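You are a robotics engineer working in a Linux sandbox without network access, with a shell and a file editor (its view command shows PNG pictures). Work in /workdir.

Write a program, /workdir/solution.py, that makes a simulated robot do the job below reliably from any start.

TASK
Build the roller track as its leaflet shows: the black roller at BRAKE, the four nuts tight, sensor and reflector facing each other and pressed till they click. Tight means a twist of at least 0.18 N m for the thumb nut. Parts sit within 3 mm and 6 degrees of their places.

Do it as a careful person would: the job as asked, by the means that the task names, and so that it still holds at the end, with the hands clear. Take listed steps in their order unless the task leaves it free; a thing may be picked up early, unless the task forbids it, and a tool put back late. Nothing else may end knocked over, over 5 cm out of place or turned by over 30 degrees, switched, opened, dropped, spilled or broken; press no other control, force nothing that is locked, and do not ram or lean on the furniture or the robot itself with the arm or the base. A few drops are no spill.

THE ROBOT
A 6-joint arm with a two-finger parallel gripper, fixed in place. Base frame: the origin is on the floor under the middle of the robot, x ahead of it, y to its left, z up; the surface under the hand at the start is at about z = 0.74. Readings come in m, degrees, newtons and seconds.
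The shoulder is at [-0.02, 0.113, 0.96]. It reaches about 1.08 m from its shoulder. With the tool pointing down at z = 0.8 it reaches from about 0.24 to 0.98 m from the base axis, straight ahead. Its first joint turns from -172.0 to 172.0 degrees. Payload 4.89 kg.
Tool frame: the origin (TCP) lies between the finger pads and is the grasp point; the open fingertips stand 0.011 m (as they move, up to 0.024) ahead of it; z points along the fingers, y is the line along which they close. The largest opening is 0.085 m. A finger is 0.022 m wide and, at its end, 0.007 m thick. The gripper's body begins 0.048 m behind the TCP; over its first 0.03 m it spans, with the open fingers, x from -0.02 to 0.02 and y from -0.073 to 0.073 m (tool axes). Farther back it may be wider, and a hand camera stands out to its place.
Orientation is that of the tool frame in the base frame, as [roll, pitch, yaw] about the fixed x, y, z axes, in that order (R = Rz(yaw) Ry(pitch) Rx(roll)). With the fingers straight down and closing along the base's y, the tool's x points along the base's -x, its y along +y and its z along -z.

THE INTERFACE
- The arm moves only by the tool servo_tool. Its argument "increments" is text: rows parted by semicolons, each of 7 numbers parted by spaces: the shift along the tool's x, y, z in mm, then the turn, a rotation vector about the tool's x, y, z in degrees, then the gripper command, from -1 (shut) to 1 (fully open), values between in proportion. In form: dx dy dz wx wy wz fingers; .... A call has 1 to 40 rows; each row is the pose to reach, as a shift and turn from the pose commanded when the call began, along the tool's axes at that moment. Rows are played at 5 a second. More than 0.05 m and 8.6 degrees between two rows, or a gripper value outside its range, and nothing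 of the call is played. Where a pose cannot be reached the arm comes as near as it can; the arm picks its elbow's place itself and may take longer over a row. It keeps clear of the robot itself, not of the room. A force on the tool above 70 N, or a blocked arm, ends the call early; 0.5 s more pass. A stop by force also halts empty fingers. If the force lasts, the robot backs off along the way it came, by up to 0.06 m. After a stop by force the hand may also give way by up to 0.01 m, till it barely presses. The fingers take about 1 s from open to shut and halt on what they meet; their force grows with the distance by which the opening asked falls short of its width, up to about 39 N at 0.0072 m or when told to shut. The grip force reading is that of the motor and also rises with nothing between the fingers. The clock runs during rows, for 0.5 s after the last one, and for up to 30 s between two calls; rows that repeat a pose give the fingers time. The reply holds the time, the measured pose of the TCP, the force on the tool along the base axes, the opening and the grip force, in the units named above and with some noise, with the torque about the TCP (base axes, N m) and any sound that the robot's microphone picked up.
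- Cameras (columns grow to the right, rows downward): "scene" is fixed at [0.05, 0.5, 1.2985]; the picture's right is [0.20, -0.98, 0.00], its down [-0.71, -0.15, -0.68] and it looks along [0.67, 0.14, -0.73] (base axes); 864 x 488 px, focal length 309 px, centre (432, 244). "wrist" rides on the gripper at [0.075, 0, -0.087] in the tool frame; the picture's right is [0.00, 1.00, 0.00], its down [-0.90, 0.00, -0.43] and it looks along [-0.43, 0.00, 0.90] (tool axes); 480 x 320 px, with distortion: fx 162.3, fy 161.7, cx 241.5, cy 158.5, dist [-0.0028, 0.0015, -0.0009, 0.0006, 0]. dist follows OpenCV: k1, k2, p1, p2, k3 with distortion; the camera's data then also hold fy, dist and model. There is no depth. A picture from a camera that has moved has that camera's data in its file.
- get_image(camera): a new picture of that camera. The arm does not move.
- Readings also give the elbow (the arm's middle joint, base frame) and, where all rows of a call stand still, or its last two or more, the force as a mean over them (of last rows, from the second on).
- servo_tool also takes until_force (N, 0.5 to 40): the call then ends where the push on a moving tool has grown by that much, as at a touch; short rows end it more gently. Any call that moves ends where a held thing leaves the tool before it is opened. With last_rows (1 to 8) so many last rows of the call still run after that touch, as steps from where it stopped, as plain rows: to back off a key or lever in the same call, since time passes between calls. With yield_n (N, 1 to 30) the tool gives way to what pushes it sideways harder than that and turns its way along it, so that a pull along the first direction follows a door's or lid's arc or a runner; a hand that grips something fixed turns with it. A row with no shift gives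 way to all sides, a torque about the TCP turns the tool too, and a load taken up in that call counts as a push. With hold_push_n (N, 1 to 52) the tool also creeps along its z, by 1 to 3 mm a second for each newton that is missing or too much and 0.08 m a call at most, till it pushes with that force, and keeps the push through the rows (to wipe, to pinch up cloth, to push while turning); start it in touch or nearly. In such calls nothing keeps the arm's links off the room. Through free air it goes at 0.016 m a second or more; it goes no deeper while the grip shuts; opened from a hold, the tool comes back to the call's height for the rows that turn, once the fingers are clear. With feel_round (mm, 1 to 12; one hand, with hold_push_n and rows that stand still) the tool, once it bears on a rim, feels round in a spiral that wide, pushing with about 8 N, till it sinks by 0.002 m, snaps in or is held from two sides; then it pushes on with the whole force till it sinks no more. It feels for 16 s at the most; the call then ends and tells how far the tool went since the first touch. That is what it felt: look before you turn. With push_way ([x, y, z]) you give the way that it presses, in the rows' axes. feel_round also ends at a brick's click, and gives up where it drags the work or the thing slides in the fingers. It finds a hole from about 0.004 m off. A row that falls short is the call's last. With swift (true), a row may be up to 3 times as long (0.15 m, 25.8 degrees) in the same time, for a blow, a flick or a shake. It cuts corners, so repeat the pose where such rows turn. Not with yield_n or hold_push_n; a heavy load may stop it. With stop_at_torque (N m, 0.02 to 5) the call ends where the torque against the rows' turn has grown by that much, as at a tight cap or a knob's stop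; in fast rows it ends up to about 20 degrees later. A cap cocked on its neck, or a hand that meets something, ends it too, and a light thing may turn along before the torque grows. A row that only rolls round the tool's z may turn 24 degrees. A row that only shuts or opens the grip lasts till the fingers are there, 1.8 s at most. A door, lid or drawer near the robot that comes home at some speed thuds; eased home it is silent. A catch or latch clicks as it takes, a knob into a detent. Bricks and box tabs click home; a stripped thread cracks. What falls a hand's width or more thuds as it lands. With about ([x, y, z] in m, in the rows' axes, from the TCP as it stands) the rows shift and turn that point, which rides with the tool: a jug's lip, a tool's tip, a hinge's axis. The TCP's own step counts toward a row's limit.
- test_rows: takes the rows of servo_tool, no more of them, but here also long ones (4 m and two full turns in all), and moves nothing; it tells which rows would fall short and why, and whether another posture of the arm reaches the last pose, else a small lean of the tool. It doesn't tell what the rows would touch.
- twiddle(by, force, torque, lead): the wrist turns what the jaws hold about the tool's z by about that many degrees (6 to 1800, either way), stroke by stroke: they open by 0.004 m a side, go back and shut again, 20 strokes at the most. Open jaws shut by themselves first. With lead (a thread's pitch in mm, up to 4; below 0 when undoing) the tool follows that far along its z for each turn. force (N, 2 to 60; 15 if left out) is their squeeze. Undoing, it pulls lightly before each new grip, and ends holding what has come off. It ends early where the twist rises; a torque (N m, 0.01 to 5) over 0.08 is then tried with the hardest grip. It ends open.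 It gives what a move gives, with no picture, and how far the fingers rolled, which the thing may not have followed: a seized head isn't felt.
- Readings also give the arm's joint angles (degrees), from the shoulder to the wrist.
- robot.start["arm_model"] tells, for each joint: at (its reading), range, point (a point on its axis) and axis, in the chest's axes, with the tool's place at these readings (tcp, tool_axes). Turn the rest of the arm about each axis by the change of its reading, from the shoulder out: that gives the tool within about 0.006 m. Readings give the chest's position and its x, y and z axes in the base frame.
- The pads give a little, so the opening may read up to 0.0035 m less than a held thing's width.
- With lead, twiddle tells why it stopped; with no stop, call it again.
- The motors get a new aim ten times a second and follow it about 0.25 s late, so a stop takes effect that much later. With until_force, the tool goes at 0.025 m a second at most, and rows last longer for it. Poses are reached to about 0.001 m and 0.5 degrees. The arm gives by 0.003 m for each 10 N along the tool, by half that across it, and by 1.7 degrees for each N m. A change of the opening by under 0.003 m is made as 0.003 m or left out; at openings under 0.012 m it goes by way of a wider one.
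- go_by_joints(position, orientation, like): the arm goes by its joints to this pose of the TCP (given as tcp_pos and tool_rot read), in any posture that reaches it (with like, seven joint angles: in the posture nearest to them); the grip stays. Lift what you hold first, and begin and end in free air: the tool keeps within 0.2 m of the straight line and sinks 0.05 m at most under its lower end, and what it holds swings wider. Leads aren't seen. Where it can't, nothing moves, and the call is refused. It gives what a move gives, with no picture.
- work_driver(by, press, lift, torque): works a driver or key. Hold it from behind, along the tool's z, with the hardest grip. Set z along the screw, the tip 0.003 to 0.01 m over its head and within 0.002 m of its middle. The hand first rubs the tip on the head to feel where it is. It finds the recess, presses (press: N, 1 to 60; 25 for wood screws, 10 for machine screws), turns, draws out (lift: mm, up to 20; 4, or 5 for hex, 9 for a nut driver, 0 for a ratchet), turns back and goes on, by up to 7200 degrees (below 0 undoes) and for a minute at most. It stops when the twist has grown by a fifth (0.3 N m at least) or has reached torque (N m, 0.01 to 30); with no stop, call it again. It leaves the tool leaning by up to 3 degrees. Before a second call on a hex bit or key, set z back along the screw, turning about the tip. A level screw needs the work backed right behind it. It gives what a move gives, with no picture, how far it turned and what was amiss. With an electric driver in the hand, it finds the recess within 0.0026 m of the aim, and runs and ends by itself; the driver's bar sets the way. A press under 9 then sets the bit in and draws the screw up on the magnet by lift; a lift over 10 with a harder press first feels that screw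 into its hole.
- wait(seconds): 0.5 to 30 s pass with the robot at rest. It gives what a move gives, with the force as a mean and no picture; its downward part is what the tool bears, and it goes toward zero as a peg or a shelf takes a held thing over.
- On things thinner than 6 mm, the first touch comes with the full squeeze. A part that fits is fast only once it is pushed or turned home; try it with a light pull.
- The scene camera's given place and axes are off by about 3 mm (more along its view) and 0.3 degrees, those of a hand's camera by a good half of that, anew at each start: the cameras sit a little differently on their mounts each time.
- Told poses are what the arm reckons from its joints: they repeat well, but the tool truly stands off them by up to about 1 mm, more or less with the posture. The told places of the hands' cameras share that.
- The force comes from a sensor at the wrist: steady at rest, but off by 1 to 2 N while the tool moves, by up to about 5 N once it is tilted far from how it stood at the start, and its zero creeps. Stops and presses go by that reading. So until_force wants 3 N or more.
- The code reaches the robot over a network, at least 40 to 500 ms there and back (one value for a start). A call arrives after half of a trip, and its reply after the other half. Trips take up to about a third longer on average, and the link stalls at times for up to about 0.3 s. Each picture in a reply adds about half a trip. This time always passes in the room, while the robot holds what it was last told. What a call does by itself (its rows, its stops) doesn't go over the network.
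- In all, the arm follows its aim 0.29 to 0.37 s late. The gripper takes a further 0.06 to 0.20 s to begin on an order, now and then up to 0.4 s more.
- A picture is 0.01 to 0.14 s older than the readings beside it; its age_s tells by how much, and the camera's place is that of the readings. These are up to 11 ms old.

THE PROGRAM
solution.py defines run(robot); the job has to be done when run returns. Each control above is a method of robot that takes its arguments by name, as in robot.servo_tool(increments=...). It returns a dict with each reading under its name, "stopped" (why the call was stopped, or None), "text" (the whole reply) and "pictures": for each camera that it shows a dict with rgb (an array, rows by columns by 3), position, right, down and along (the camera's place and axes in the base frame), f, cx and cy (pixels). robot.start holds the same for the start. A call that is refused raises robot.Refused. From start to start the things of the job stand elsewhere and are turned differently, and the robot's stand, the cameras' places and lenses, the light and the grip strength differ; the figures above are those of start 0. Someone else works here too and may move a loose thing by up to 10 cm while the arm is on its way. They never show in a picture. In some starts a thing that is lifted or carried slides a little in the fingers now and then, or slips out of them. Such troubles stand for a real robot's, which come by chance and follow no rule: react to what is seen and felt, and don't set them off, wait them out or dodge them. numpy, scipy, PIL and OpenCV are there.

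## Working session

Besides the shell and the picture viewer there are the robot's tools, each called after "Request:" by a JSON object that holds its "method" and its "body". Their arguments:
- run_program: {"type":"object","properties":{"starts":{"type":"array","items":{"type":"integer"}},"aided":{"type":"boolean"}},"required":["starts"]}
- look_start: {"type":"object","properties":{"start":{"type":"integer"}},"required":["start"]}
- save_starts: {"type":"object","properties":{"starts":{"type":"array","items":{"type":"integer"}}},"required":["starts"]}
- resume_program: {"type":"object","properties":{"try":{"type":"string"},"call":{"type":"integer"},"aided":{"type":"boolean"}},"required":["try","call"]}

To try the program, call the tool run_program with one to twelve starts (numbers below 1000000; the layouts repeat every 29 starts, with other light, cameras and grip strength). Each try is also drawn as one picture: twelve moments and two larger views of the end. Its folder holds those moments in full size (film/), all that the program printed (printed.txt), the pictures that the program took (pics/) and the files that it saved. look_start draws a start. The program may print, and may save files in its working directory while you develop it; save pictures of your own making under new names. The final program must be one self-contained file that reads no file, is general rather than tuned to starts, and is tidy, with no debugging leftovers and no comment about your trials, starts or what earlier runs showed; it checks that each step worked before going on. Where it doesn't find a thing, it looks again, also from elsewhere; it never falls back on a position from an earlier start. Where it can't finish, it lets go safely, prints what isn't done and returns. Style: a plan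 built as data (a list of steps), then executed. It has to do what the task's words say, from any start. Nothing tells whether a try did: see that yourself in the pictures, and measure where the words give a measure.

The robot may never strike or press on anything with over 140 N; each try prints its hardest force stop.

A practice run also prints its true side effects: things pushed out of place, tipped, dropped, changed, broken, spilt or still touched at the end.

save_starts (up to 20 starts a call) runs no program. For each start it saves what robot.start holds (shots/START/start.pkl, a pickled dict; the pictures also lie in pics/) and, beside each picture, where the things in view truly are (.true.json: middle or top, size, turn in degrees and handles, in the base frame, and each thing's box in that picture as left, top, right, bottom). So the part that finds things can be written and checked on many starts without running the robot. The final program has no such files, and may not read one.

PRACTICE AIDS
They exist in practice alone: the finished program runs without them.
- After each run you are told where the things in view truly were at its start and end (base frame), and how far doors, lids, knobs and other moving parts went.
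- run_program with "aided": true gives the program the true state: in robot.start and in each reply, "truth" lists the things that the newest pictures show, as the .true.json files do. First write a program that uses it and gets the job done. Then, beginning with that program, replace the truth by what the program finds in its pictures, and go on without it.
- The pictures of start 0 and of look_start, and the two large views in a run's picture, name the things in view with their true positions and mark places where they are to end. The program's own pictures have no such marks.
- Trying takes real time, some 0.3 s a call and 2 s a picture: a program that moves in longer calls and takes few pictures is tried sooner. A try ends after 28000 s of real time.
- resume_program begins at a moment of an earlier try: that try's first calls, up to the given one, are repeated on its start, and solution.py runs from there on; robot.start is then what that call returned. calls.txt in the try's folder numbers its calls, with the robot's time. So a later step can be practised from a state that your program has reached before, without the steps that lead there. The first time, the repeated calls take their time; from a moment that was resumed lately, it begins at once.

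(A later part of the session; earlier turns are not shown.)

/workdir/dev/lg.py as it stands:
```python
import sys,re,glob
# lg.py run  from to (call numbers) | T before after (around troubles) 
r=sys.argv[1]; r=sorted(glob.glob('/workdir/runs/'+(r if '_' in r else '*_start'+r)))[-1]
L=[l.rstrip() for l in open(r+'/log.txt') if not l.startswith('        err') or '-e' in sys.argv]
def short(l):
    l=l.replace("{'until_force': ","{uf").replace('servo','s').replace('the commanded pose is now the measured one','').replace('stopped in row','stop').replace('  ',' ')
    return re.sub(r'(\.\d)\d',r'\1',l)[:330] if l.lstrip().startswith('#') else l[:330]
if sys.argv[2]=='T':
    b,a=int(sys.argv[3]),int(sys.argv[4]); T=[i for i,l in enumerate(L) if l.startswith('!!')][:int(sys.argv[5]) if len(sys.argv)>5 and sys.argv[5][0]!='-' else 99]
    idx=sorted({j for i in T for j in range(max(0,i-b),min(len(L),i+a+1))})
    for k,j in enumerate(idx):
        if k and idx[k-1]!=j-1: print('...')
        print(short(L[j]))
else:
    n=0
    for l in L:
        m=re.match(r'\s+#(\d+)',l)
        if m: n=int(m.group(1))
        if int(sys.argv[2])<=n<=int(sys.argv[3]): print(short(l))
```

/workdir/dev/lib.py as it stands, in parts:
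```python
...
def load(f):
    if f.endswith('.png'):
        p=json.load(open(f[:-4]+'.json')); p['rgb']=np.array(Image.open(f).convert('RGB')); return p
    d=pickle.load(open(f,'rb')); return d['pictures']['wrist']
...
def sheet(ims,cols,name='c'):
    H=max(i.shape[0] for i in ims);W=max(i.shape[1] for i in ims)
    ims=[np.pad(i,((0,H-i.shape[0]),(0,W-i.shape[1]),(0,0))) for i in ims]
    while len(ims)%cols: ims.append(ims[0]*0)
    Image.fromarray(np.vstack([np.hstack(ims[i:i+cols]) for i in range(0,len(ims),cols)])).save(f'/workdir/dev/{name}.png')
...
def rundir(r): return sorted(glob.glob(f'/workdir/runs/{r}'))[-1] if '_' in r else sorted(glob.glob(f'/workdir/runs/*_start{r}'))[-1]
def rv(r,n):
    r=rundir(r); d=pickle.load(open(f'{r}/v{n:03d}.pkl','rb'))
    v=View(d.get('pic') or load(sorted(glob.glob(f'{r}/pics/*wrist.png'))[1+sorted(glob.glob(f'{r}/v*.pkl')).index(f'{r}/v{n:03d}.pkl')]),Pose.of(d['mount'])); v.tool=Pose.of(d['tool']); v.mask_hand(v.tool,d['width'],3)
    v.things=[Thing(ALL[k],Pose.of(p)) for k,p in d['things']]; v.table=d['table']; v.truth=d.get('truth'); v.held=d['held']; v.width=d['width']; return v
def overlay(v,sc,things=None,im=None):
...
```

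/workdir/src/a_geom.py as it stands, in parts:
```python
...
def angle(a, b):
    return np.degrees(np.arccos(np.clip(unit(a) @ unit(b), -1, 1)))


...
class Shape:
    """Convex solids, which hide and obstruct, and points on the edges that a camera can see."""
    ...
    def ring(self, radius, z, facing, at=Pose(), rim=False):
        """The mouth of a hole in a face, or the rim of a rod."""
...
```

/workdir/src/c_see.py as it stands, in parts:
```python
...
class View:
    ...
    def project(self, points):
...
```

```bash
cd /workdir/dev && cat > t8.py <<'E'
from lib import *
def shape_of(rr,ry,side,disc,axle):
    s=Shape().rod(15,-side,side,ALONG_Y,rims=())
    s.rod(4,-66,66,ALONG_Y,edges=False)
    for e in (-1,1):
        s.ring(rr,e*ry,e,ALONG_Y,rim=True)
        if disc: s.ring(disc,e*50,e,ALONG_Y)
        if axle: s.rod(axle,*sorted((e*51,e*66)),ALONG_Y,rims=(e,))
    return s
M={'old':BLUE_ROLLER.shape,'a':shape_of(14.2,49.7,48.7,12,3.9),'b':shape_of(14.6,49.5,48.7,0,3.9),'c':shape_of(15,48.7,48.7,12,3.9)}
for run in range(6):
    r=f'010_start{run}'
    for f in sorted(glob.glob(rundir(r)+'/v*.pkl')):
        n=int(f[-7:-4]); d=pickle.load(open(f,'rb'))
        if not d['held'] or 'roller' not in d['things'][-1][0]: continue
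        v=rv(r,n); h=v.things[-1]
        T=[t for t in v.truth if 'roller' in t['name'] and 'track' not in t['name']] if v.truth else []
        if not T: continue
        P=min((1000*np.array(t.get('middle',t.get('top'))) for t in T),key=lambda p:np.linalg.norm(p-h.pose.p))
        if np.linalg.norm(P-h.pose.p)>10: continue
        out=f'{run}:{n:3d} {h.kind.name[:4]} lean {angle(v.tool.R[:,2],-Z):3.0f}'
        for k,s in M.items():
            p,a,_=fit([v],s,h.pose,h.kind.play,axes=v.tool.R)
            e=h.pose.R.T@(p.p-P); out+=f' |{k} {a:.2f} {(p.p-P)@v.tool.R[:,0]:5.1f} {(p.p-P)@v.tool.R[:,1]:4.1f} {(p.p-P)@v.tool.R[:,2]:4.1f}'
        if n%3==0 or angle(v.tool.R[:,2],-Z)>5 and n%2==0: print(out)
E
python3 t8.py | head -70
```

```text
Traceback (most recent call last):
  File "/workdir/dev/t8.py", line 19, in <module>
    P=min((1000*np.array(t.get('middle',t.get('top'))) for t in T),key=lambda p:np.linalg.norm(p-h.pose.p))
  File "/workdir/dev/t8.py", line 19, in <genexpr>
    P=min((1000*np.array(t.get('middle',t.get('top'))) for t in T),key=lambda p:np.linalg.norm(p-h.pose.p))
           ~~~~^~~~~~~~~~~~~~~~~~~~~~~~~~~~~~~~~~~~~~~
TypeError: unsupported operand type(s) for *: 'int' and 'NoneType'
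```

```bash
cd /workdir/dev && python3 -c "
from lib import *
v=rv('010_start1',28); print(len(v.truth)); print(*v.truth[:3],sep='\n'); print([t['name'] for t in v.truth])" | cut -c1-400
```

```text
16
{'name': 'track frame', 'centre': [0.553, 0.652, 0.784], 'size': [0.36, 0.2, 0.088], 'yaw': -46.0, 'tilt': 0, 'foot_top_z': [0.74, 0.828]}
{'name': 'black brake roller', 'centre': [0.268, 0.886, 0.761], 'size': [0.03, 0.03, 0.132], 'yaw': -7.0, 'tilt': 90, 'foot_top_z': [0.743, 0.778]}
{'name': 'blue roller', 'centre': [0.149, 0.9, 0.761], 'size': [0.03, 0.03, 0.132], 'yaw': -7.0, 'tilt': 90, 'foot_top_z': [0.743, 0.778]}
['track frame', 'black brake roller', 'blue roller', 'blue roller', 'blue roller', 'blue roller', 'blue roller', 'blue roller', 'guide rail', 'guide rail', 'end stop', 'thumb nut', 'thumb nut', 'thumb nut', 'thumb nut', 'light sensor']
```

```bash
cd /workdir/dev && sed -i "s/t.get('middle',t.get('top'))/t['centre']/" t8.py && python3 t8.py | head -70
```

```text
0: 30 blac lean   1 |old 0.84   0.1 -1.2  1.5 |a 1.00   0.7 -1.2  1.0 |b 0.88   0.6 -1.2  1.1 |c 0.81   0.7 -1.1  0.8
0: 45 blue lean   0 |old 0.88   1.5 -0.9  2.2 |a 0.96   0.9 -0.9  2.3 |b 0.91   0.9 -0.9  2.2 |c 0.69   1.0 -0.9  2.0
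0: 64 blue lean   8 |old 0.76   0.6 -1.4  2.4 |a 0.92   0.6 -1.4  1.7 |b 0.81   1.1 -1.4  1.9 |c 0.80   1.0 -1.4  1.7
0: 81 blue lean   8 |old 0.83   0.0 -1.7  2.2 |a 0.81   0.2 -1.5  1.9 |b 0.84   0.6 -1.7  1.6 |c 0.82   0.6 -1.6  1.4
0: 96 blue lean   0 |old 0.86   1.5 -1.3  2.8 |a 0.93   1.3 -1.3  2.6 |b 0.90   1.2 -1.3  2.6 |c 0.74   1.8 -1.3  2.8
0: 98 blue lean   8 |old 0.82   0.6 -1.3  2.5 |a 0.86   0.5 -1.2  2.2 |b 0.87   1.1 -1.3  1.8 |c 0.77   0.8 -1.2  2.0
0:130 blue lean   8 |old 0.97  -0.6 -1.7  2.9 |a 0.93  -0.3 -1.7  1.9 |b 0.96  -0.1 -1.7  2.0 |c 0.55   0.2 -1.7  2.0
0:132 blue lean   6 |old 0.83  -0.5 -1.6  3.1 |a 0.87   0.1 -1.6  1.6 |b 0.85   0.3 -1.5  1.8 |c 0.79  -0.0 -1.5  1.7
1: 36 blac lean   0 |old 0.85  -0.0 -0.2  2.1 |a 0.94   0.5 -0.2  2.1 |b 0.83   0.5 -0.2  2.0 |c 0.73   0.7 -0.2  1.9
2: 30 blac lean   1 |old 0.81  -0.3  1.3  2.9 |a 0.83  -0.1  1.3  1.7 |b 0.83   0.1  1.3  2.2 |c 0.80  -0.1  1.3  1.7
2: 45 blue lean   0 |old 0.93  -1.5  0.8  2.4 |a 0.85  -0.9  0.9  1.3 |b 0.90  -0.9  0.9  1.5 |c 0.78  -1.6  0.8  1.6
2: 64 blue lean   8 |old 0.85  -1.3  0.9  2.3 |a 0.88  -0.6  1.0  0.7 |b 0.80  -0.6  1.0  1.3 |c 0.73  -0.4  1.0  0.4
2: 81 blue lean   8 |old 0.87  -0.7  1.3  2.2 |a 0.94  -0.0  1.4  1.0 |b 0.90  -0.1  1.3  1.5 |c 0.72  -0.0  1.3  0.9
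2: 96 blue lean   8 |old 0.87  -1.5  1.2  2.2 |a 0.96  -1.2  1.3  1.2 |b 0.97  -1.1  1.2  1.4 |c 0.85  -1.3  1.2  1.3
2: 98 blue lean  11 |old 0.89  -0.9  1.7  1.7 |a 0.88  -0.5  1.8  0.5 |b 0.89  -0.3  1.8  0.7 |c 0.75  -0.6  1.8  0.7
2:132 blue lean   8 |old 0.82  -0.9  1.1  0.0 |a 0.93  -0.1  1.1 -0.6 |b 0.79  -0.2  1.1 -0.5 |c 0.87   0.2  1.1 -0.7
2:134 blue lean   9 |old 0.77  -0.2  1.1 -0.2 |a 0.91   0.5  1.1 -1.0 |b 0.73   0.4  1.1 -0.8 |c 0.80   0.7  1.1 -1.0
3: 30 blac lean   2 |old 0.81  -0.3  1.1  0.4 |a 0.87  -0.2  1.1 -0.3 |b 0.85   0.1  1.1  0.1 |c 0.85  -0.2  1.1 -0.3
3: 45 blue lean   0 |old 0.92  -0.1  0.9  0.9 |a 0.90   0.4  1.0  0.4 |b 0.92   0.5  0.9  0.4 |c 0.77  -0.3  0.9  0.6
3: 64 blue lean   8 |old 0.87  -0.9  0.8  2.2 |a 0.90  -0.5  0.7  1.8 |b 0.89  -0.4  0.8  1.5 |c 0.79  -0.4  0.8  1.3
4: 36 blac lean   0 |old 0.87  -0.4  0.9  2.4 |a 0.95   0.2  0.9  1.7 |b 0.89   0.2  0.9  1.7 |c 0.82  -0.5  0.9  1.8
4: 70 blue lean  15 |old 0.87  -1.5  0.7  1.7 |a 0.92  -0.9  0.7  0.1 |b 0.94  -0.8  0.7  0.5 |c 0.87  -0.8  0.7  0.2
4: 72 blue lean  16 |old 0.81  -0.8  1.0  2.0 |a 0.85  -0.3  1.0  0.6 |b 0.82  -0.2  1.0  0.9 |c 0.73  -0.1  0.9  0.4
5: 30 blac lean   1 |old 0.85  -1.1 -0.8  2.0 |a 0.85  -1.4 -0.7  1.3 |b 0.84  -0.7 -0.7  1.5 |c 0.84  -1.2 -0.7  1.3
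5: 45 blue lean   0 |old 0.89  -1.1 -0.4  2.1 |a 0.87  -0.5 -0.4  1.8 |b 0.89  -0.5 -0.4  1.4 |c 0.72  -1.3 -0.4  1.6
5: 64 blue lean   8 |old 0.78  -1.5 -0.8  2.0 |a 0.94  -0.9 -0.6  1.0 |b 0.76  -1.0 -0.7  1.5 |c 0.76  -0.8 -0.7  0.9
5: 81 blue lean   9 |old 0.75  -0.7 -0.6  1.4 |a 0.84  -0.1 -0.6  0.7 |b 0.73  -0.1 -0.5  0.7 |c 0.71   0.1 -0.6  0.9
5:102 blue lean   0 |old 0.90  -1.9 -0.3  1.8 |a 0.94  -1.4 -0.3  1.2 |b 0.95  -1.3 -0.3  1.1 |c 0.75  -1.7 -0.3  1.1
5:104 blue lean   8 |old 0.78  -0.8  0.1  1.1 |a 0.89  -0.5  0.3 -0.0 |b 0.85  -0.3  0.2  0.4 |c 0.74  -0.4  0.2 -0.2
5:138 blue lean   8 |old 0.73  -1.3  0.1  0.0 |a 0.72  -0.5  0.0  0.6 |b 0.74  -0.5  0.1 -0.2 |c 0.79  -0.1  0.1 -0.1
5:140 blue lean   9 |old 0.80  -1.5 -0.7  0.1 |a 0.89  -0.9 -0.8  0.4 |b 0.77  -0.9 -0.7 -0.2 |c 0.84  -0.4 -0.7 -0.2
5:142 blue lean   8 |old 0.76  -0.7  0.1 -0.5 |a 0.83  -0.1 -0.0 -0.1 |b 0.74  -0.0  0.1 -1.0 |c 0.82   0.4  0.1 -0.9
```

```bash
cd /workdir/dev && sed -i "s/for run in range(6)/for run in (1,4)/; s/if n%3==0 or.*: print/if 1: print/" t8.py && python3 t8.py | cut -c1-100 | head -40; python3 lg.py 010_start1 T 12 0 1 | cut -c1-250
```

```text
1: 36 blac lean   0 |old 0.85  -0.0 -0.2  2.1 |a 0.94   0.5 -0.2  2.1 |b 0.83   0.5 -0.2  2.0 |c 0.7
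1: 38 blac lean   0 |old 0.84  -0.8 -0.2  1.8 |a 0.97  -1.2 -0.2  1.8 |b 0.82  -0.4 -0.2  1.8 |c 0.8
1: 53 blue lean   8 |old 0.90  -0.4 -0.6  2.9 |a 0.92   0.0 -0.6  1.9 |b 0.94   0.2 -0.6  2.1 |c 0.9
1: 55 blue lean  10 |old 0.78  -0.3 -0.1  2.8 |a 0.86   0.3 -0.0  1.7 |b 0.84   0.3 -0.1  2.0 |c 0.8
4: 36 blac lean   0 |old 0.87  -0.4  0.9  2.4 |a 0.95   0.2  0.9  1.7 |b 0.89   0.2  0.9  1.7 |c 0.8
4: 38 blac lean   1 |old 0.85   0.1  0.5  1.2 |a 0.99  -0.4  0.5  0.7 |b 0.83   0.1  0.5  1.0 |c 0.8
4: 53 blue lean  11 |old 0.87  -1.4  0.1  2.3 |a 0.85  -0.6  0.3  0.3 |b 0.87  -0.7  0.3  1.0 |c 0.7
4: 55 blue lean  11 |old 0.67   0.2  1.0  1.9 |a 0.82   0.6  1.2  0.3 |b 0.73   0.9  1.1  0.8 |c 0.8
4: 70 blue lean  15 |old 0.87  -1.5  0.7  1.7 |a 0.92  -0.9  0.7  0.1 |b 0.94  -0.8  0.7  0.5 |c 0.8
4: 72 blue lean  16 |old 0.81  -0.8  1.0  2.0 |a 0.85  -0.3  1.0  0.6 |b 0.82  -0.2  1.0  0.9 |c 0.7
 held 0.91 0.85 [-1.99 -0.03 1.25 -0.00 -1.52 -0.18]
 insert blue roller 1
  #54 t106 s 18 p [-97.5 -4.2 92.4] F [ 0.5 -0.1 -0.2] w 29.1
  #55 picture
 held 0.74 0.87 [0.05 0.31 -0.21 0.00 0.06 0.09]
 frame 0.89 [552.89 651.47 -46.45]
  #56 t108 s 4 p [-97.9 -3.1 86.0] F [ 0.3 0.5 -0.5] w 29.1
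  #57 t109 s 3 p [-97.5 -3.7 83.1] F [ 0.4 0.4 -0.5] w 29.1
  #58 t110 s 2 p [-97.5 -3.8 79.7] F [ 0.6 0.3 -0.7] w 29.1
  #59 t112 s {uf6} 16 p [-98.9 -4.0 73.1] F [-0.2 -0.2 0.5] w 29.1 stop 8: touch
  #60 t118 s {'hold_push_n': 15, 'feel_round': 4, 'push_way': [np.float64(0.1973431109104526), np.float64(-0.117675912214835), np.float64(0.937989281599325)]} 5 p [-98.2 -3.3 67.1] F [0.6 0.5 0.7] w 29.1 the tool went since the first touch: [0.003, 0
  #61 t119 s {uf6} 7 p [-98.4 -2.6 66.5] F [ 0.5 -0.1 1.7] w 29.1 stop 4: touch
!! TROUBLE the blue roller doesn't go home
```

```bash
cd /workdir/dev && python3 lg.py 010_start1 54 66 -e | cut -c1-420; ls ../runs/011_start1 ../runs/011_start1/pics; cat ../runs/011_start1/printed.txt | cut -c1-300; python3 -c "
from lib import *
for n in (55,):
  v=rv('010_start1',n); F=v.things[0].pose; h=v.things[-1]
  print((F.inv*h.pose).six, (F.inv*v.tool).six)
  for t in v.truth[:9]: print(t['name'],F.inv(1000*np.array(t['centre'])),t['yaw'],t['tilt'])
"
```

```text
  #54 t106 s 18 p [-97.5 -4.2 92.4] F [ 0.5 -0.1 -0.2] w 29.1
    err [0.69 -0.63 0.91 -0.01 -0.13 0.17]
  #55 picture
 held 0.74 0.87 [0.05 0.31 -0.21 0.00 0.06 0.09]
 frame 0.89 [552.89 651.47 -46.45]
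  #56 t108 s 4 p [-97.9 -3.1 86.0] F [ 0.3 0.5 -0.5] w 29.1
    err [-0.42 0.21 0.29 0.42 -0.08 -0.36]
  #57 t109 s 3 p [-97.5 -3.7 83.1] F [ 0.4 0.4 -0.5] w 29.1
    err [0.13 -0.07 -0.42 -0.11 0.04 0.26]
  #58 t110 s 2 p [-97.5 -3.8 79.7] F [ 0.6 0.3 -0.7] w 29.1
    err [0.30 -0.27 0.45 -0.18 0.12 -0.33]
  #59 t112 s {uf6} 16 p [-98.9 -4.0 73.1] F [-0.2 -0.2 0.5] w 29.1 stop 8: touch
    err [-1.24 3.27 -14.53 -0.16 0.20 -0.22]
  #60 t118 s {'hold_push_n': 15, 'feel_round': 4, 'push_way': [np.float64(0.1973431109104526), np.float64(-0.117675912214835), np.float64(0.937989281599325)]} 5 p [-98.2 -3.3 67.1] F [0.6 0.5 0.7] w 29.1 the tool went since the first touch: [0.003, 0.0, -0.053]|stop 5: it sank and bears again, or is held from two sides; 
  #61 t119 s {uf6} 7 p [-98.4 -2.6 66.5] F [ 0.5 -0.1 1.7] w 29.1 stop 4: touch
    err [-1.49 1.29 -8.08 0.10 -0.50 -0.07]
!! TROUBLE the blue roller doesn't go home
 recover
  #62 t122 s 8 p [-98.5 -3.1 116.6] F [ 0.8 0.5 -1.2] w 29.1
    err [0.56 0.13 -0.14 -0.30 0.59 0.08]
  #63 t126 s 17 p [262.3 107.4 68.0] F [ 0.1 0. -0.9] w 29.1
    err [0.41 -0.31 -0.11 0.23 0.10 0.21]
  #64 t132 s {uf4} 25 p [262.3 108.6 35.8] F [0.2 0.1 0.1] w 29.1 stop 25: touch
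    err [-1.16 -0.44 -2.71 0.12 -0.30 0.11]
  #65 t133 s 1 p [262.3 108.6 35.9] F [ 0.4 0. -0.2] w 41.3
  #66 t135 s 9 p [263.0 98.3 104.9] F [ 0.2 0.4 -0.5] w 41.3
    err [0.26 -0.02 0.23 0.00 0.00 0.00]
../runs/011_start1:
calls.txt
film
film.png
pics
printed.txt
scene.pkl
solution.py
wrist.pkl

../runs/011_start1/pics:
079_wrist.json
079_wrist.png
080_scene.json
080_scene.png
[('black brake roller', [0.452, 0.757, 0.787], -46.0, 90, [0.769, 0.805]), ('blue roller', [0.483, 0.723, 0.795], -46.0, 83, [0.771, 0.818])]
clock: 119.4
tcp_pos: [0.483, 0.7208, 0.8058]
tool_rot: [172.3, 6.0, -138.2]
force: [0.3, -0.4, 1.7]
ft_torque: [0.09, -0.04, 0.0]
grip_width: 0.0291
grasp_force: 33.7
joint angles: [48.3, 53.8, 0.0, 63.3, 123.9, 83.0, 6.5]
elbow: [0.283, 0.261, 1.2108]
joints allow a turn about the tool's z of: [160.0, -180.0]
chest position: [-0.0001, -0.0002, 0.9601]
chest axes: [[1.0, 0.0, 0.0], [0.0, 1.0, 0.0], [0.0, 0.0, 1.0]]
stopped in row 4: the force on the tool changed by as much as was asked; the commanded pose now lies on the row's line, as far along as the tool got
[-99.52  -1.4   77.99  12.51  -0.06 179.38] [ -97.26   -5.02   92.24  125.27 -126.87  -16.04]
track frame [-0.3   0.45 44.84] -46.0 0
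black brake roller [-145.99   -0.41   47.84] -46.0 90
blue roller [-458.4  -121.47   21.84] -7.0 90
blue roller [-411.99  -82.81   21.84] -7.0 90
blue roller [-319.85   -6.21   21.84] -7.0 90
blue roller [-99.27  -2.05  80.84] -46.0 89
blue roller [321.46 115.38  21.84] -42.0 90
blue roller [380.77 119.71  21.84] -42.0 90
guide rail [  -4.98 -206.21    8.84] -44.0 0
```

```bash
cd /workdir/dev && cat > t9.py <<'E'
from lib import *
import re
for run in range(6):
    r=f'010_start{run}'; L=open(rundir(r)+'/log.txt').read().split('\n')
    for i,l in enumerate(L):
        if l.startswith(' insert') and 'roller' in l:
            j=i
            while 'until_force' not in L[j]:
                if 'picture' in L[j]: n=int(L[j].split()[0][1:])
                j+=1
            v=rv(r,n); F=v.things[0].pose; h=v.things[-1]
            p=np.array(re.search(r' p \[(.*?)\]',L[j]).group(1).split(),float)
            T=[1000*np.array(t['centre']) for t in v.truth if 'roller' in t['name']]; P=min(T,key=lambda p:np.linalg.norm(p-h.pose.p))
            fr=1000*np.array(v.truth[0]['centre'])-44*Z
            pe,_,_=fit([v],h.kind.shape,h.pose,h.kind.play,axes=v.tool.R)
            est=p+F.R.T@(h.pose.p-v.tool.p); tru=p+F.R.T@(P-(fr-F.p)-v.tool.p)
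            k=min(SLOTS,key=lambda x:abs(x-est[0]))
            print(run,n,l[8:20],'lean %2.0f'%angle(v.tool.R[:,2],-Z),'est',est-k*X,'true',tru-k*X,'feel' if 'feel_round' in L[j+2] else '')
E
python3 t9.py
```

```text
0 30 black roller lean  1 est [-0.18  0.68 47.28] true [-0.24  0.1  48.11] 
0 47 blue roller  lean  8 est [-0.44  0.75 45.79] true [-0.96  0.61 46.66] 
0 64 blue roller  lean  8 est [-0.66  0.41 46.14] true [-0.77  1.07 47.64] 
0 81 blue roller  lean  8 est [-0.31  0.14 46.58] true [-0.9  -0.24 48.44] 
0 98 blue roller  lean  8 est [-0.41  0.1  45.95] true [-0.47  0.46 47.87] 
0 115 blue roller  lean  8 est [-0.61  0.24 46.23] true [-0.72 -0.08 46.93] 
0 132 blue roller  lean  6 est [-0.06  0.15 49.17] true [-0.9  -1.3  51.54] feel
1 38 black roller lean  0 est [-0.25  0.87 47.84] true [ 0.12 -0.1  48.97] 
1 55 blue roller  lean 10 est [-1.19 -0.41 58.89] true [-0.64 -1.51 60.9 ] feel
2 30 black roller lean  1 est [-0.19  0.06 46.18] true [ 0.46 -0.02 48.49] 
2 47 blue roller  lean  8 est [-0.56 -0.2  46.61] true [ 0.52  0.89 48.43] 
2 64 blue roller  lean  8 est [-0.36 -0.57 46.06] true [ 0.91  0.59 47.88] 
2 81 blue roller  lean  8 est [ 0.12 -0.66 46.37] true [ 0.87 -0.29 48.21] 
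2 98 blue roller  lean 11 est [-0.39 -0.39 45.76] true [ 0.    0.73 47.04] 
2 115 blue roller  lean  8 est [-0.23 -0.08 46.6 ] true [ 0.88  0.9  48.04] 
2 134 blue roller  lean  9 est [-0.49 -0.28 49.46] true [ 0.17 -0.36 48.6 ] feel
3 30 black roller lean  2 est [-0.34 -0.52 46.88] true [-0.52 -0.46 47.48] 
3 47 blue roller  lean  8 est [-0.08 -0.87 46.55] true [ 0.55 -0.01 48.13] 
3 64 blue roller  lean  8 est [-0.21 -0.4  46.11] true [ 0.15  0.45 48.58] 
4 38 black roller lean  1 est [ 0.24 -0.09 45.75] true [ 0.14 -0.55 47.09] 
4 55 blue roller  lean 11 est [ 0.27  0.5  46.26] true [ 1.16 -0.16 48.13] 
4 72 blue roller  lean 16 est [-0.29 -0.75 58.78] true [ 0.59 -2.56 60.49] feel
5 30 black roller lean  1 est [-0.59  0.04 46.1 ] true [-0.94  0.45 48.16] 
5 47 blue roller  lean  8 est [-0.73  0.12 47.06] true [ 0.19  0.42 49.39] 
5 64 blue roller  lean  8 est [-0.77  0.42 46.35] true [-0.75  0.46 48.53] 
5 81 blue roller  lean  9 est [-0.76  0.35 46.11] true [-0.55  0.98 47.65] 
5 104 blue roller  lean  8 est [-0.7   0.5  47.18] true [ 0.05  0.83 47.01] 
5 121 blue roller  lean  8 est [-0.97  0.64 48.48] true [-0.65  0.04 48.85] 
5 142 blue roller  lean  8 est [-0.67 -0.19 51.51] true [-0.48 -0.16 50.96] feel
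```

```bash
cd /workdir/dev && for a in "010_start0 132 139" "010_start2 134 141" "010_start5 142 149"; do python3 lg.py $a | sed "s/'push_way.*\]}//" | cut -c1-200 | tail -9; done; cat >> t9.py <<'E'
E
sed -i "s/^from lib import \*/from lib import *\nexec(open('t8.py').read().split('for run in')[0])/; s/pe,_,_=fit(\[v\],h.kind.shape/pe,_,_=fit([v],M['a']/; s/print(run,n,l.*/print(run,n,'lean %2.0f'%angle(v.tool.R[:,2],-Z),'old',est-tru,'new',est-tru+F.R.T@(pe.p-h.pose.p),np.round(np.degrees((F.R.T@pe.R)[[0,2],1]-(F.R.T@h.pose.R)[[0,2],1]),1))/" t9.py; python3 t9.py
```

```text
 held 0.79 0.85 [0.26 -0.14 -0.56 0.00 0.61 0.04]
 frame 0.87 [537.16 593.11 -45.54]
  #133 t245 s 4 p [128.7 -2.4 85.7] F [-0.6 1.3 -0.6] w 29.1
  #134 t246 s 3 p [129.1 -4.2 81.4] F [-0.4 1.5 -0.4] w 29.1
  #135 t247 s 2 p [129.8 -2.9 79.1] F [-0.2 1.6 -1. ] w 29.1
  #136 t251 s {uf6} 16 p [129.4 -2.9 62.4] F [-0.4 1.6 0.4] w 29.1 stop 15: touch
  #137 t258 s {'hold_push_n': 15, 'feel_round': 4,  5 p [128.2 -2.0 59.7] F [0.2 0.8 0.6] w 29.1 the tool went since the first touch: [0.0, 0.013, -0.025]|stop 5: it sank and bears again, or is held f
  #138 t259 s {uf6} 3 p [128.2 -2.0 59.7] F [0. 0. 4.9] w 29.1
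  #139 t261 s 1 p [127.7 -1.4 59.3] F [-2.1 2.4 -0.5] w 35.3
 held 0.75 0.92 [-0.08 0.15 0.46 -0.00 -0.94 -0.23]
 frame 0.77 [657.94 540.49 134.85]
  #135 t245 s 4 p [130.9 -0.1 85.9] F [ 0.9 -0.2 -0.9] w 29.2
  #136 t246 s 3 p [131.0 -0.1 82.6] F [ 0.4 -0.5 -0.4] w 29.2
  #137 t248 s 2 p [130.7 0.5 79.7] F [ 0.9 -0.7 -1. ] w 29.2
  #138 t251 s {uf6} 16 p [130.3 0.1 63.3] F [ 0.9 -1.1 1.2] w 29.2 stop 16: touch
  #139 t262 s {'hold_push_n': 15, 'feel_round': 4,  5 p [129.6 1.8 62.0] F [ 0.5 -1.1 1.3] w 29.2 the tool went since the first touch: [-0.004, -0.016, -0.012]|stop 5: it sank and bears again, or is h
  #140 t263 s {uf6} 4 p [129.6 1.8 62.0] F [ 0.5 -0.5 -0.1] w 29.2 stop 4: touch
  #141 t265 s 1 p [127.8 1.8 62.0] F [-4. -0.4 -0.1] w 34.4
  #143 t258 s 4 p [131.8 -1.0 82.6] F [-0.5 -1.1 -0.8] w 29.1
  #144 t259 s 3 p [131.8 -1.4 79.2] F [-0.2 -0.6 -0.6] w 29.1
  #145 t260 s 2 p [131.0 -0.6 76.9] F [-0.8 -0.9 -1.1] w 29.1
  #146 t263 s {uf6} 16 p [131.1 -1.4 62.2] F [-1.8 -1.3 -0.5] w 29.1 stop 13: touch
  #147 t281 s {'hold_push_n': 15, 'feel_round': 4,  5 p [130.3 -3.9 61.1] F [-9.3 -7.9 6.8] w 29.1 the tool went since the first touch: [-0.023, -0.013, -0.01]
  #148 t282 s {uf6} 6 p [130.1 -3.9 61.1] F [-1.1 -0.1 -0.9] w 29.1 stop 4: touch
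!! TROUBLE the blue roller doesn't go home
 recover
  #149 t284 s 8 p [130.5 -3.7 110.4] F [ 0.1 -0.5 -1.4] w 29.1
0 30 lean  1 old [ 0.06  0.58 -0.83] new [ 0.06 -0.11 -0.19] [-0.   0.8]
0 47 lean  8 old [ 0.52  0.14 -0.87] new [ 0.51  0.43 -0.48] [0.3 1. ]
0 64 lean  8 old [ 0.11 -0.66 -1.5 ] new [ 0.15 -0.13 -1.12] [0.1 0.7]
0 81 lean  8 old [ 0.58  0.38 -1.86] new [ 0.52  0.06 -1.37] [0.3 2.6]
0 98 lean  8 old [ 0.06 -0.36 -1.92] new [ 0.05 -0.1  -1.65] [0.2 1.5]
0 115 lean  8 old [ 0.1   0.32 -0.7 ] new [ 0.18  0.13 -0.59] [0.1 1. ]
0 132 lean  6 old [ 0.84  1.45 -2.37] new [ 0.89  0.62 -0.81] [-0.2  0.3]
1 38 lean  0 old [-0.37  0.97 -1.12] new [-0.37  1.42 -0.94] [-0.   1.2]
1 55 lean 10 old [-0.56  1.1  -2.01] new [-0.53  0.39 -0.88] [0.3 0.3]
2 30 lean  1 old [-0.66  0.09 -2.31] new [-0.64  0.27 -1.17] [-0.1  0.2]
2 47 lean  8 old [-1.08 -1.09 -1.82] new [-0.85 -0.5  -0.37] [0.3 1. ]
2 64 lean  8 old [-1.28 -1.16 -1.82] new [-0.93 -0.48 -0.33] [-0.   0.4]
2 81 lean  8 old [-0.75 -0.37 -1.84] new [-0.46  0.29 -0.64] [-0.   0.2]
2 98 lean 11 old [-0.39 -1.12 -1.27] new [-0.11 -0.61 -0.16] [ 0.  -0.1]
2 115 lean  8 old [-1.11 -0.98 -1.45] new [-0.77 -0.36 -0.19] [-0.   0.4]
2 134 lean  9 old [-0.66  0.07  0.86] new [-0.59  0.84  1.41] [-0.3 -1.3]
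3 30 lean  2 old [ 0.17 -0.06 -0.6 ] new [ 0.19 -0.    0.07] [-0.   0.6]
3 47 lean  8 old [-0.63 -0.86 -1.58] new [-0.56 -0.36 -0.79] [0.3 0.4]
3 64 lean  8 old [-0.36 -0.85 -2.47] new [-0.35 -0.47 -2.09] [0.4 1.7]
4 38 lean  1 old [ 0.1   0.46 -1.35] new [ 0.1   0.96 -0.79] [0.  0.4]
4 55 lean 11 old [-0.89  0.66 -1.87] new [-0.89  0.06 -0.3 ] [0.4 0.3]
4 72 lean 16 old [-0.88  1.81 -1.71] new [-0.73  0.96 -0.45] [0.2 0.2]
5 30 lean  1 old [ 0.35 -0.41 -2.06] new [ 0.31 -0.1  -1.23] [-0.   1.1]
5 47 lean  8 old [-0.91 -0.3  -2.32] new [-0.98 -0.88 -0.99] [0.4 1.4]
5 64 lean  8 old [-0.02 -0.04 -2.19] new [-0.05 -0.59 -1.07] [0.4 1. ]
5 81 lean  9 old [-0.21 -0.63 -1.54] new [-0.12 -1.23 -0.73] [0.2 1.7]
5 104 lean  8 old [-0.74 -0.33  0.17] new [-0.75 -0.5   0.1 ] [0.2 0.7]
5 121 lean  8 old [-0.32  0.6  -0.37] new [-0.16  0.06  0.51] [0.2 0.9]
5 142 lean  8 old [-0.19 -0.03  0.54] new [-0.14 -0.61  0.14] [0.  1.4]
```

```bash
cd /workdir/dev && rm -f c.png && python3 - <<'E'
from lib import *
ims=[]
for r,n in (('010_start2',10),('010_start2',12),('010_start2',14),('010_start2',16),('010_start2',134),('010_start5',140)):
    try: v=rv(r,n)
    except Exception as e: print(e); continue
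    F=v.things[0].pose; c=v.project(F((150,0,40))); x0,y0=int(np.clip(c[0]-66,0,480-132)),int(np.clip(c[1]-60,0,200))
    for th in ([],None):
        ims.append(overlay(v,3,th)[3*y0:3*y0+360,3*x0:3*x0+396])
sheet(ims,4)
E
```

```text
(no output)
```

View /workdir/dev/c.png

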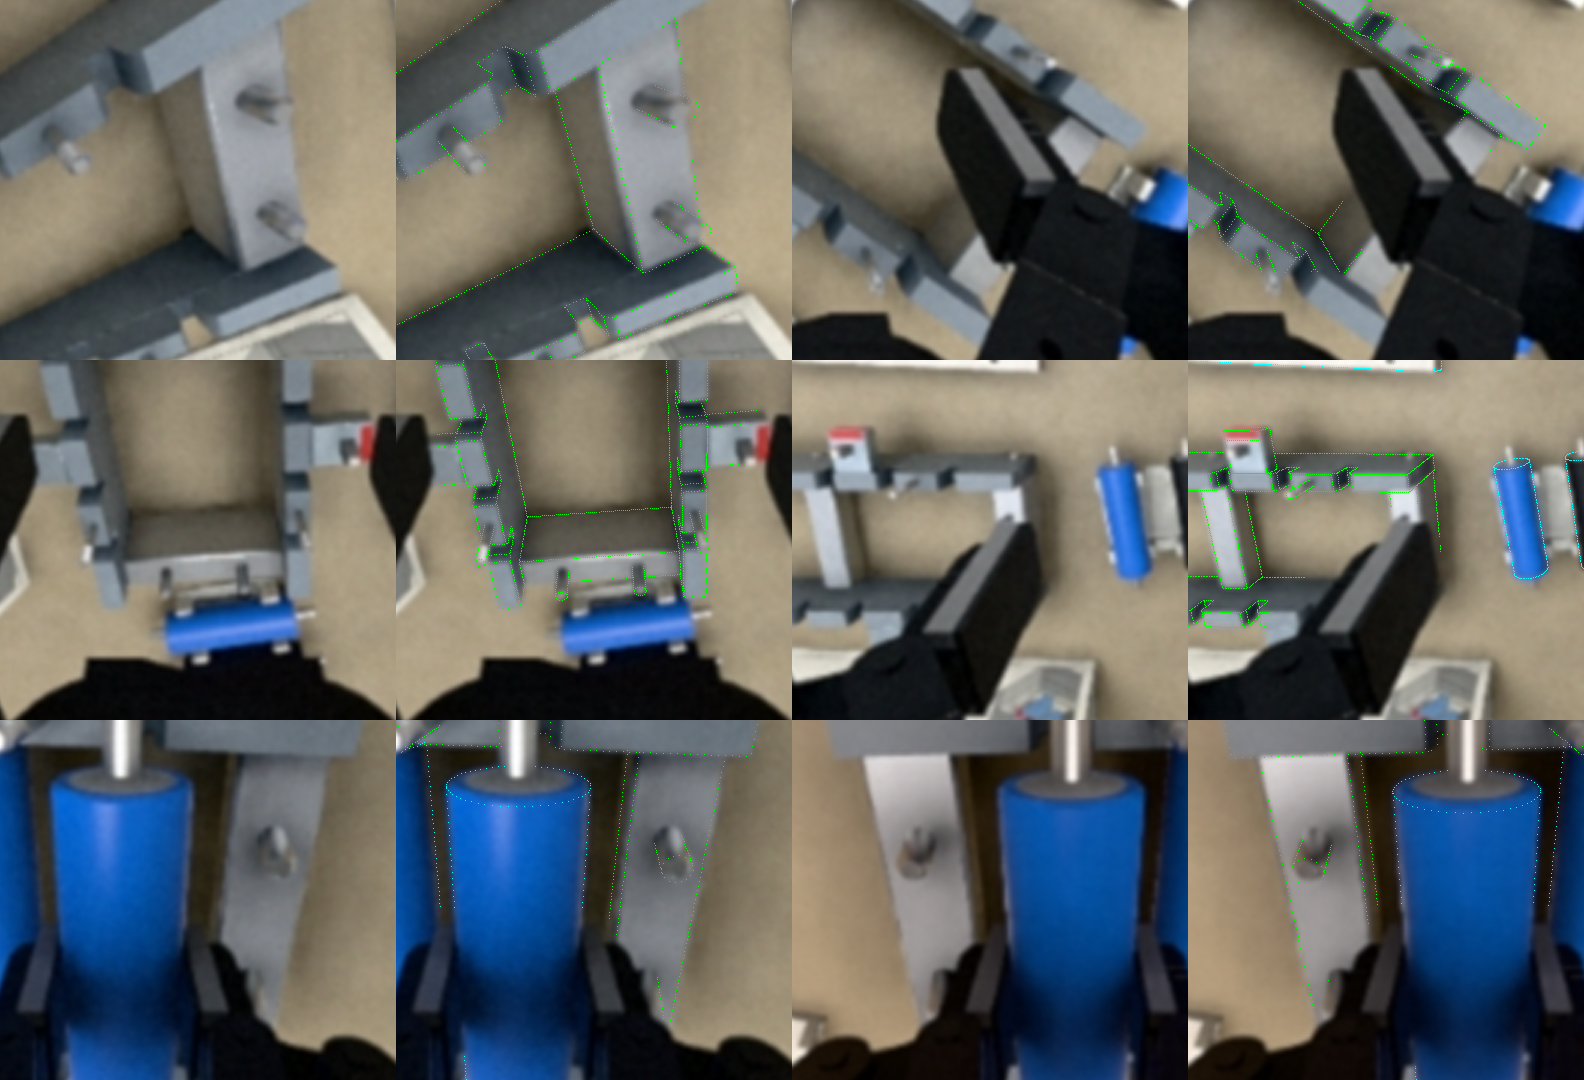

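```bash
cd /workdir/dev && for r in 0 2 5; do python3 lg.py 010_start$r 20 150 | grep -B3 "^ check" | grep -v "^--" | grep -v check | awk 'NR%3!=0' | sed 's/stop.*//; s/{uf6}//' | cut -c1-90 | paste - - ; done
```

```text
  #34 t63 s  17 p [-146.5 -0.3 60.4] F [-0.2 0.6 -0.3] w 29.1 	  #35 t64 s 1 p [-146.5 -0.3 60.4] F [-0.  1.6 0. ] w 35.3
  #37 picture	 frame 0.92 [537.61 592.83 -45.59]
  #52 t93 s 1 p [-98.7 -0.3 58.5] F [-0.2 1.1 1. ] w 35.3	  #53 t95 s 9 p [-88.3 0.4 125.8] F [ 0.2 1.3 -0.5] w 35.3
 frame 0.88 [537.48 592.69 -45.61]	  #68 t123 s  16 p [-53.0 -0.6 59.4] F [-0.6 -0.7 4.1] w 29.1
  #70 t127 s 9 p [-42.4 0.2 126.8] F [ 0.3 1.3 -0.5] w 35.3	  #71 picture
  #85 t154 s  16 p [-6.8 -1.1 59.4] F [0.3 0.4 4.1] w 29.1	  #86 t155 s 1 p [-6.7 -1.1 59.3] F [0.3 1.1 0.5] w 35.3
  #88 picture	 frame 0.92 [537.11 592.84 -45.57]
  #103 t186 s 1 p [39.3 -1.1 59.3] F [0.6 1.4 0.7] w 35.3	  #104 t189 s 9 p [49.4 -0.6 126.6] F [-0.1 0.8 0.2] w 35.3
 frame 0.9 [537.46 592.94 -45.58]	  #119 t217 s  16 p [85.0 -0.9 59.4] F [-0.5 -0.9 5.1] w 29.1
  #121 t221 s 9 p [95.2 -0.7 126.2] F [-0.2 0.9 0.4] w 35.3	  #122 picture
  #138 t259 s  3 p [128.2 -2.0 59.7] F [0. 0. 4.9] w 29.1	  #139 t261 s 1 p [127.7 -1.4 59.3] F [-2.1 2.4 -0.5] w 35.3
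  #141 picture	 frame 0.9 [537.12 592.87 -45.53]
  #34 t65 s  16 p [-147.3 -0.7 60.3] F [0.3 1. 3.6] w 29.2	  #35 t66 s 1 p [-147.3 -0.7 60.1] F [-0.4 0.1 0.5] w 35.3
  #37 picture	 frame 0.83 [657.63 540.72 134.85]
  #52 t96 s 1 p [-99.6 -0.9 59.7] F [-0.1 -0.6 -0.2] w 35.3	  #53 t99 s 9 p [-89.6 -3.5 127.2] F [-0.1 0.1 -0.2] w 35.3
 frame 0.85 [657.59 540.43 134.85]	  #68 t125 s  16 p [-53.4 -1.1 60.4] F [0.7 0.4 2.9] w 29.2
  #70 t130 s 9 p [-43.6 -2.3 127.6] F [-0.1 -0.1 -1.2] w 35.3	  #71 picture
  #85 t157 s  16 p [-7.0 -0.7 60.5] F [-1.8 0.2 2.4] w 29.2	  #86 t158 s 1 p [-6.9 -0.8 60.4] F [ 0. -0.7 -0.1] w 35.3
  #88 picture	 frame 0.84 [657.85 540.22 134.86]
  #103 t190 s 1 p [39.1 3.0 58.6] F [ 0.7 -0.8 0.1] w 35.3	  #104 t193 s 9 p [48.0 11.8 127.3] F [ 0.7 -0.6 -0.4] w 35.3
 frame 0.79 [657.96 540.30 134.81]	  #119 t220 s  16 p [84.7 -0.5 60.4] F [-0.1 -0.3 -0.1] w 29.2 
  #121 t223 s 9 p [94.6 -1.5 129.7] F [ 0.2 -0.1 -0.6] w 35.3	  #122 picture
  #140 t263 s  4 p [129.6 1.8 62.0] F [ 0.5 -0.5 -0.1] w 29.2 	  #141 t265 s 1 p [127.8 1.8 62.0] F [-4. -0.4 -0.1] w 34.4
  #143 picture	 frame 0.89 [657.90 540.48 134.86]
  #34 t62 s  16 p [-146.2 -0.0 59.7] F [ 0.2 -1.3 0.4] w 29.1 	  #35 t63 s 1 p [-146.2 -0.0 59.7] F [-0.2 -0.9 0.4] w 35.2
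  #37 picture	 frame 0.88 [570.28 521.68 -44.07]
  #52 t93 s 1 p [-98.5 -0.1 60.8] F [-0.9 -0.3 -0.3] w 35.2	  #53 t96 s 9 p [-88.7 1.8 129.7] F [-0.5 -0.8 -1.2] w 35.2
 frame 0.86 [570.43 521.59 -44.04]	  #68 t123 s  16 p [-52.3 0.8 59.8] F [-1.4 -0.9 -0.5] w 29.1 
  #70 t126 s 9 p [-42.2 1.5 128.7] F [-0.1 -0.1 -0.8] w 35.2	  #71 picture
  #85 t154 s  16 p [-6.4 0.4 59.6] F [-0.2 -0.9 -0.7] w 29.1 	  #86 t155 s 1 p [-6.4 0.4 59.6] F [-0.1 -0.4 -0.6] w 35.2
  #88 picture	 frame 0.91 [570.01 521.49 -44.08]
  #109 t196 s 1 p [39.9 1.0 62.1] F [-0.5 -0.8 -0.3] w 35.2	  #110 t199 s 9 p [49.9 2.2 131.5] F [-0.1 -0.5 -0.9] w 35.2
 frame 0.86 [569.77 521.31 -44.04]	  #125 t227 s  16 p [85.1 0.5 60.5] F [-1.4 -1. -0.5] w 29.1 
  #127 t230 s 9 p [96.0 2.7 130.4] F [-0.7 -1. -1.1] w 35.2	  #128 picture
```

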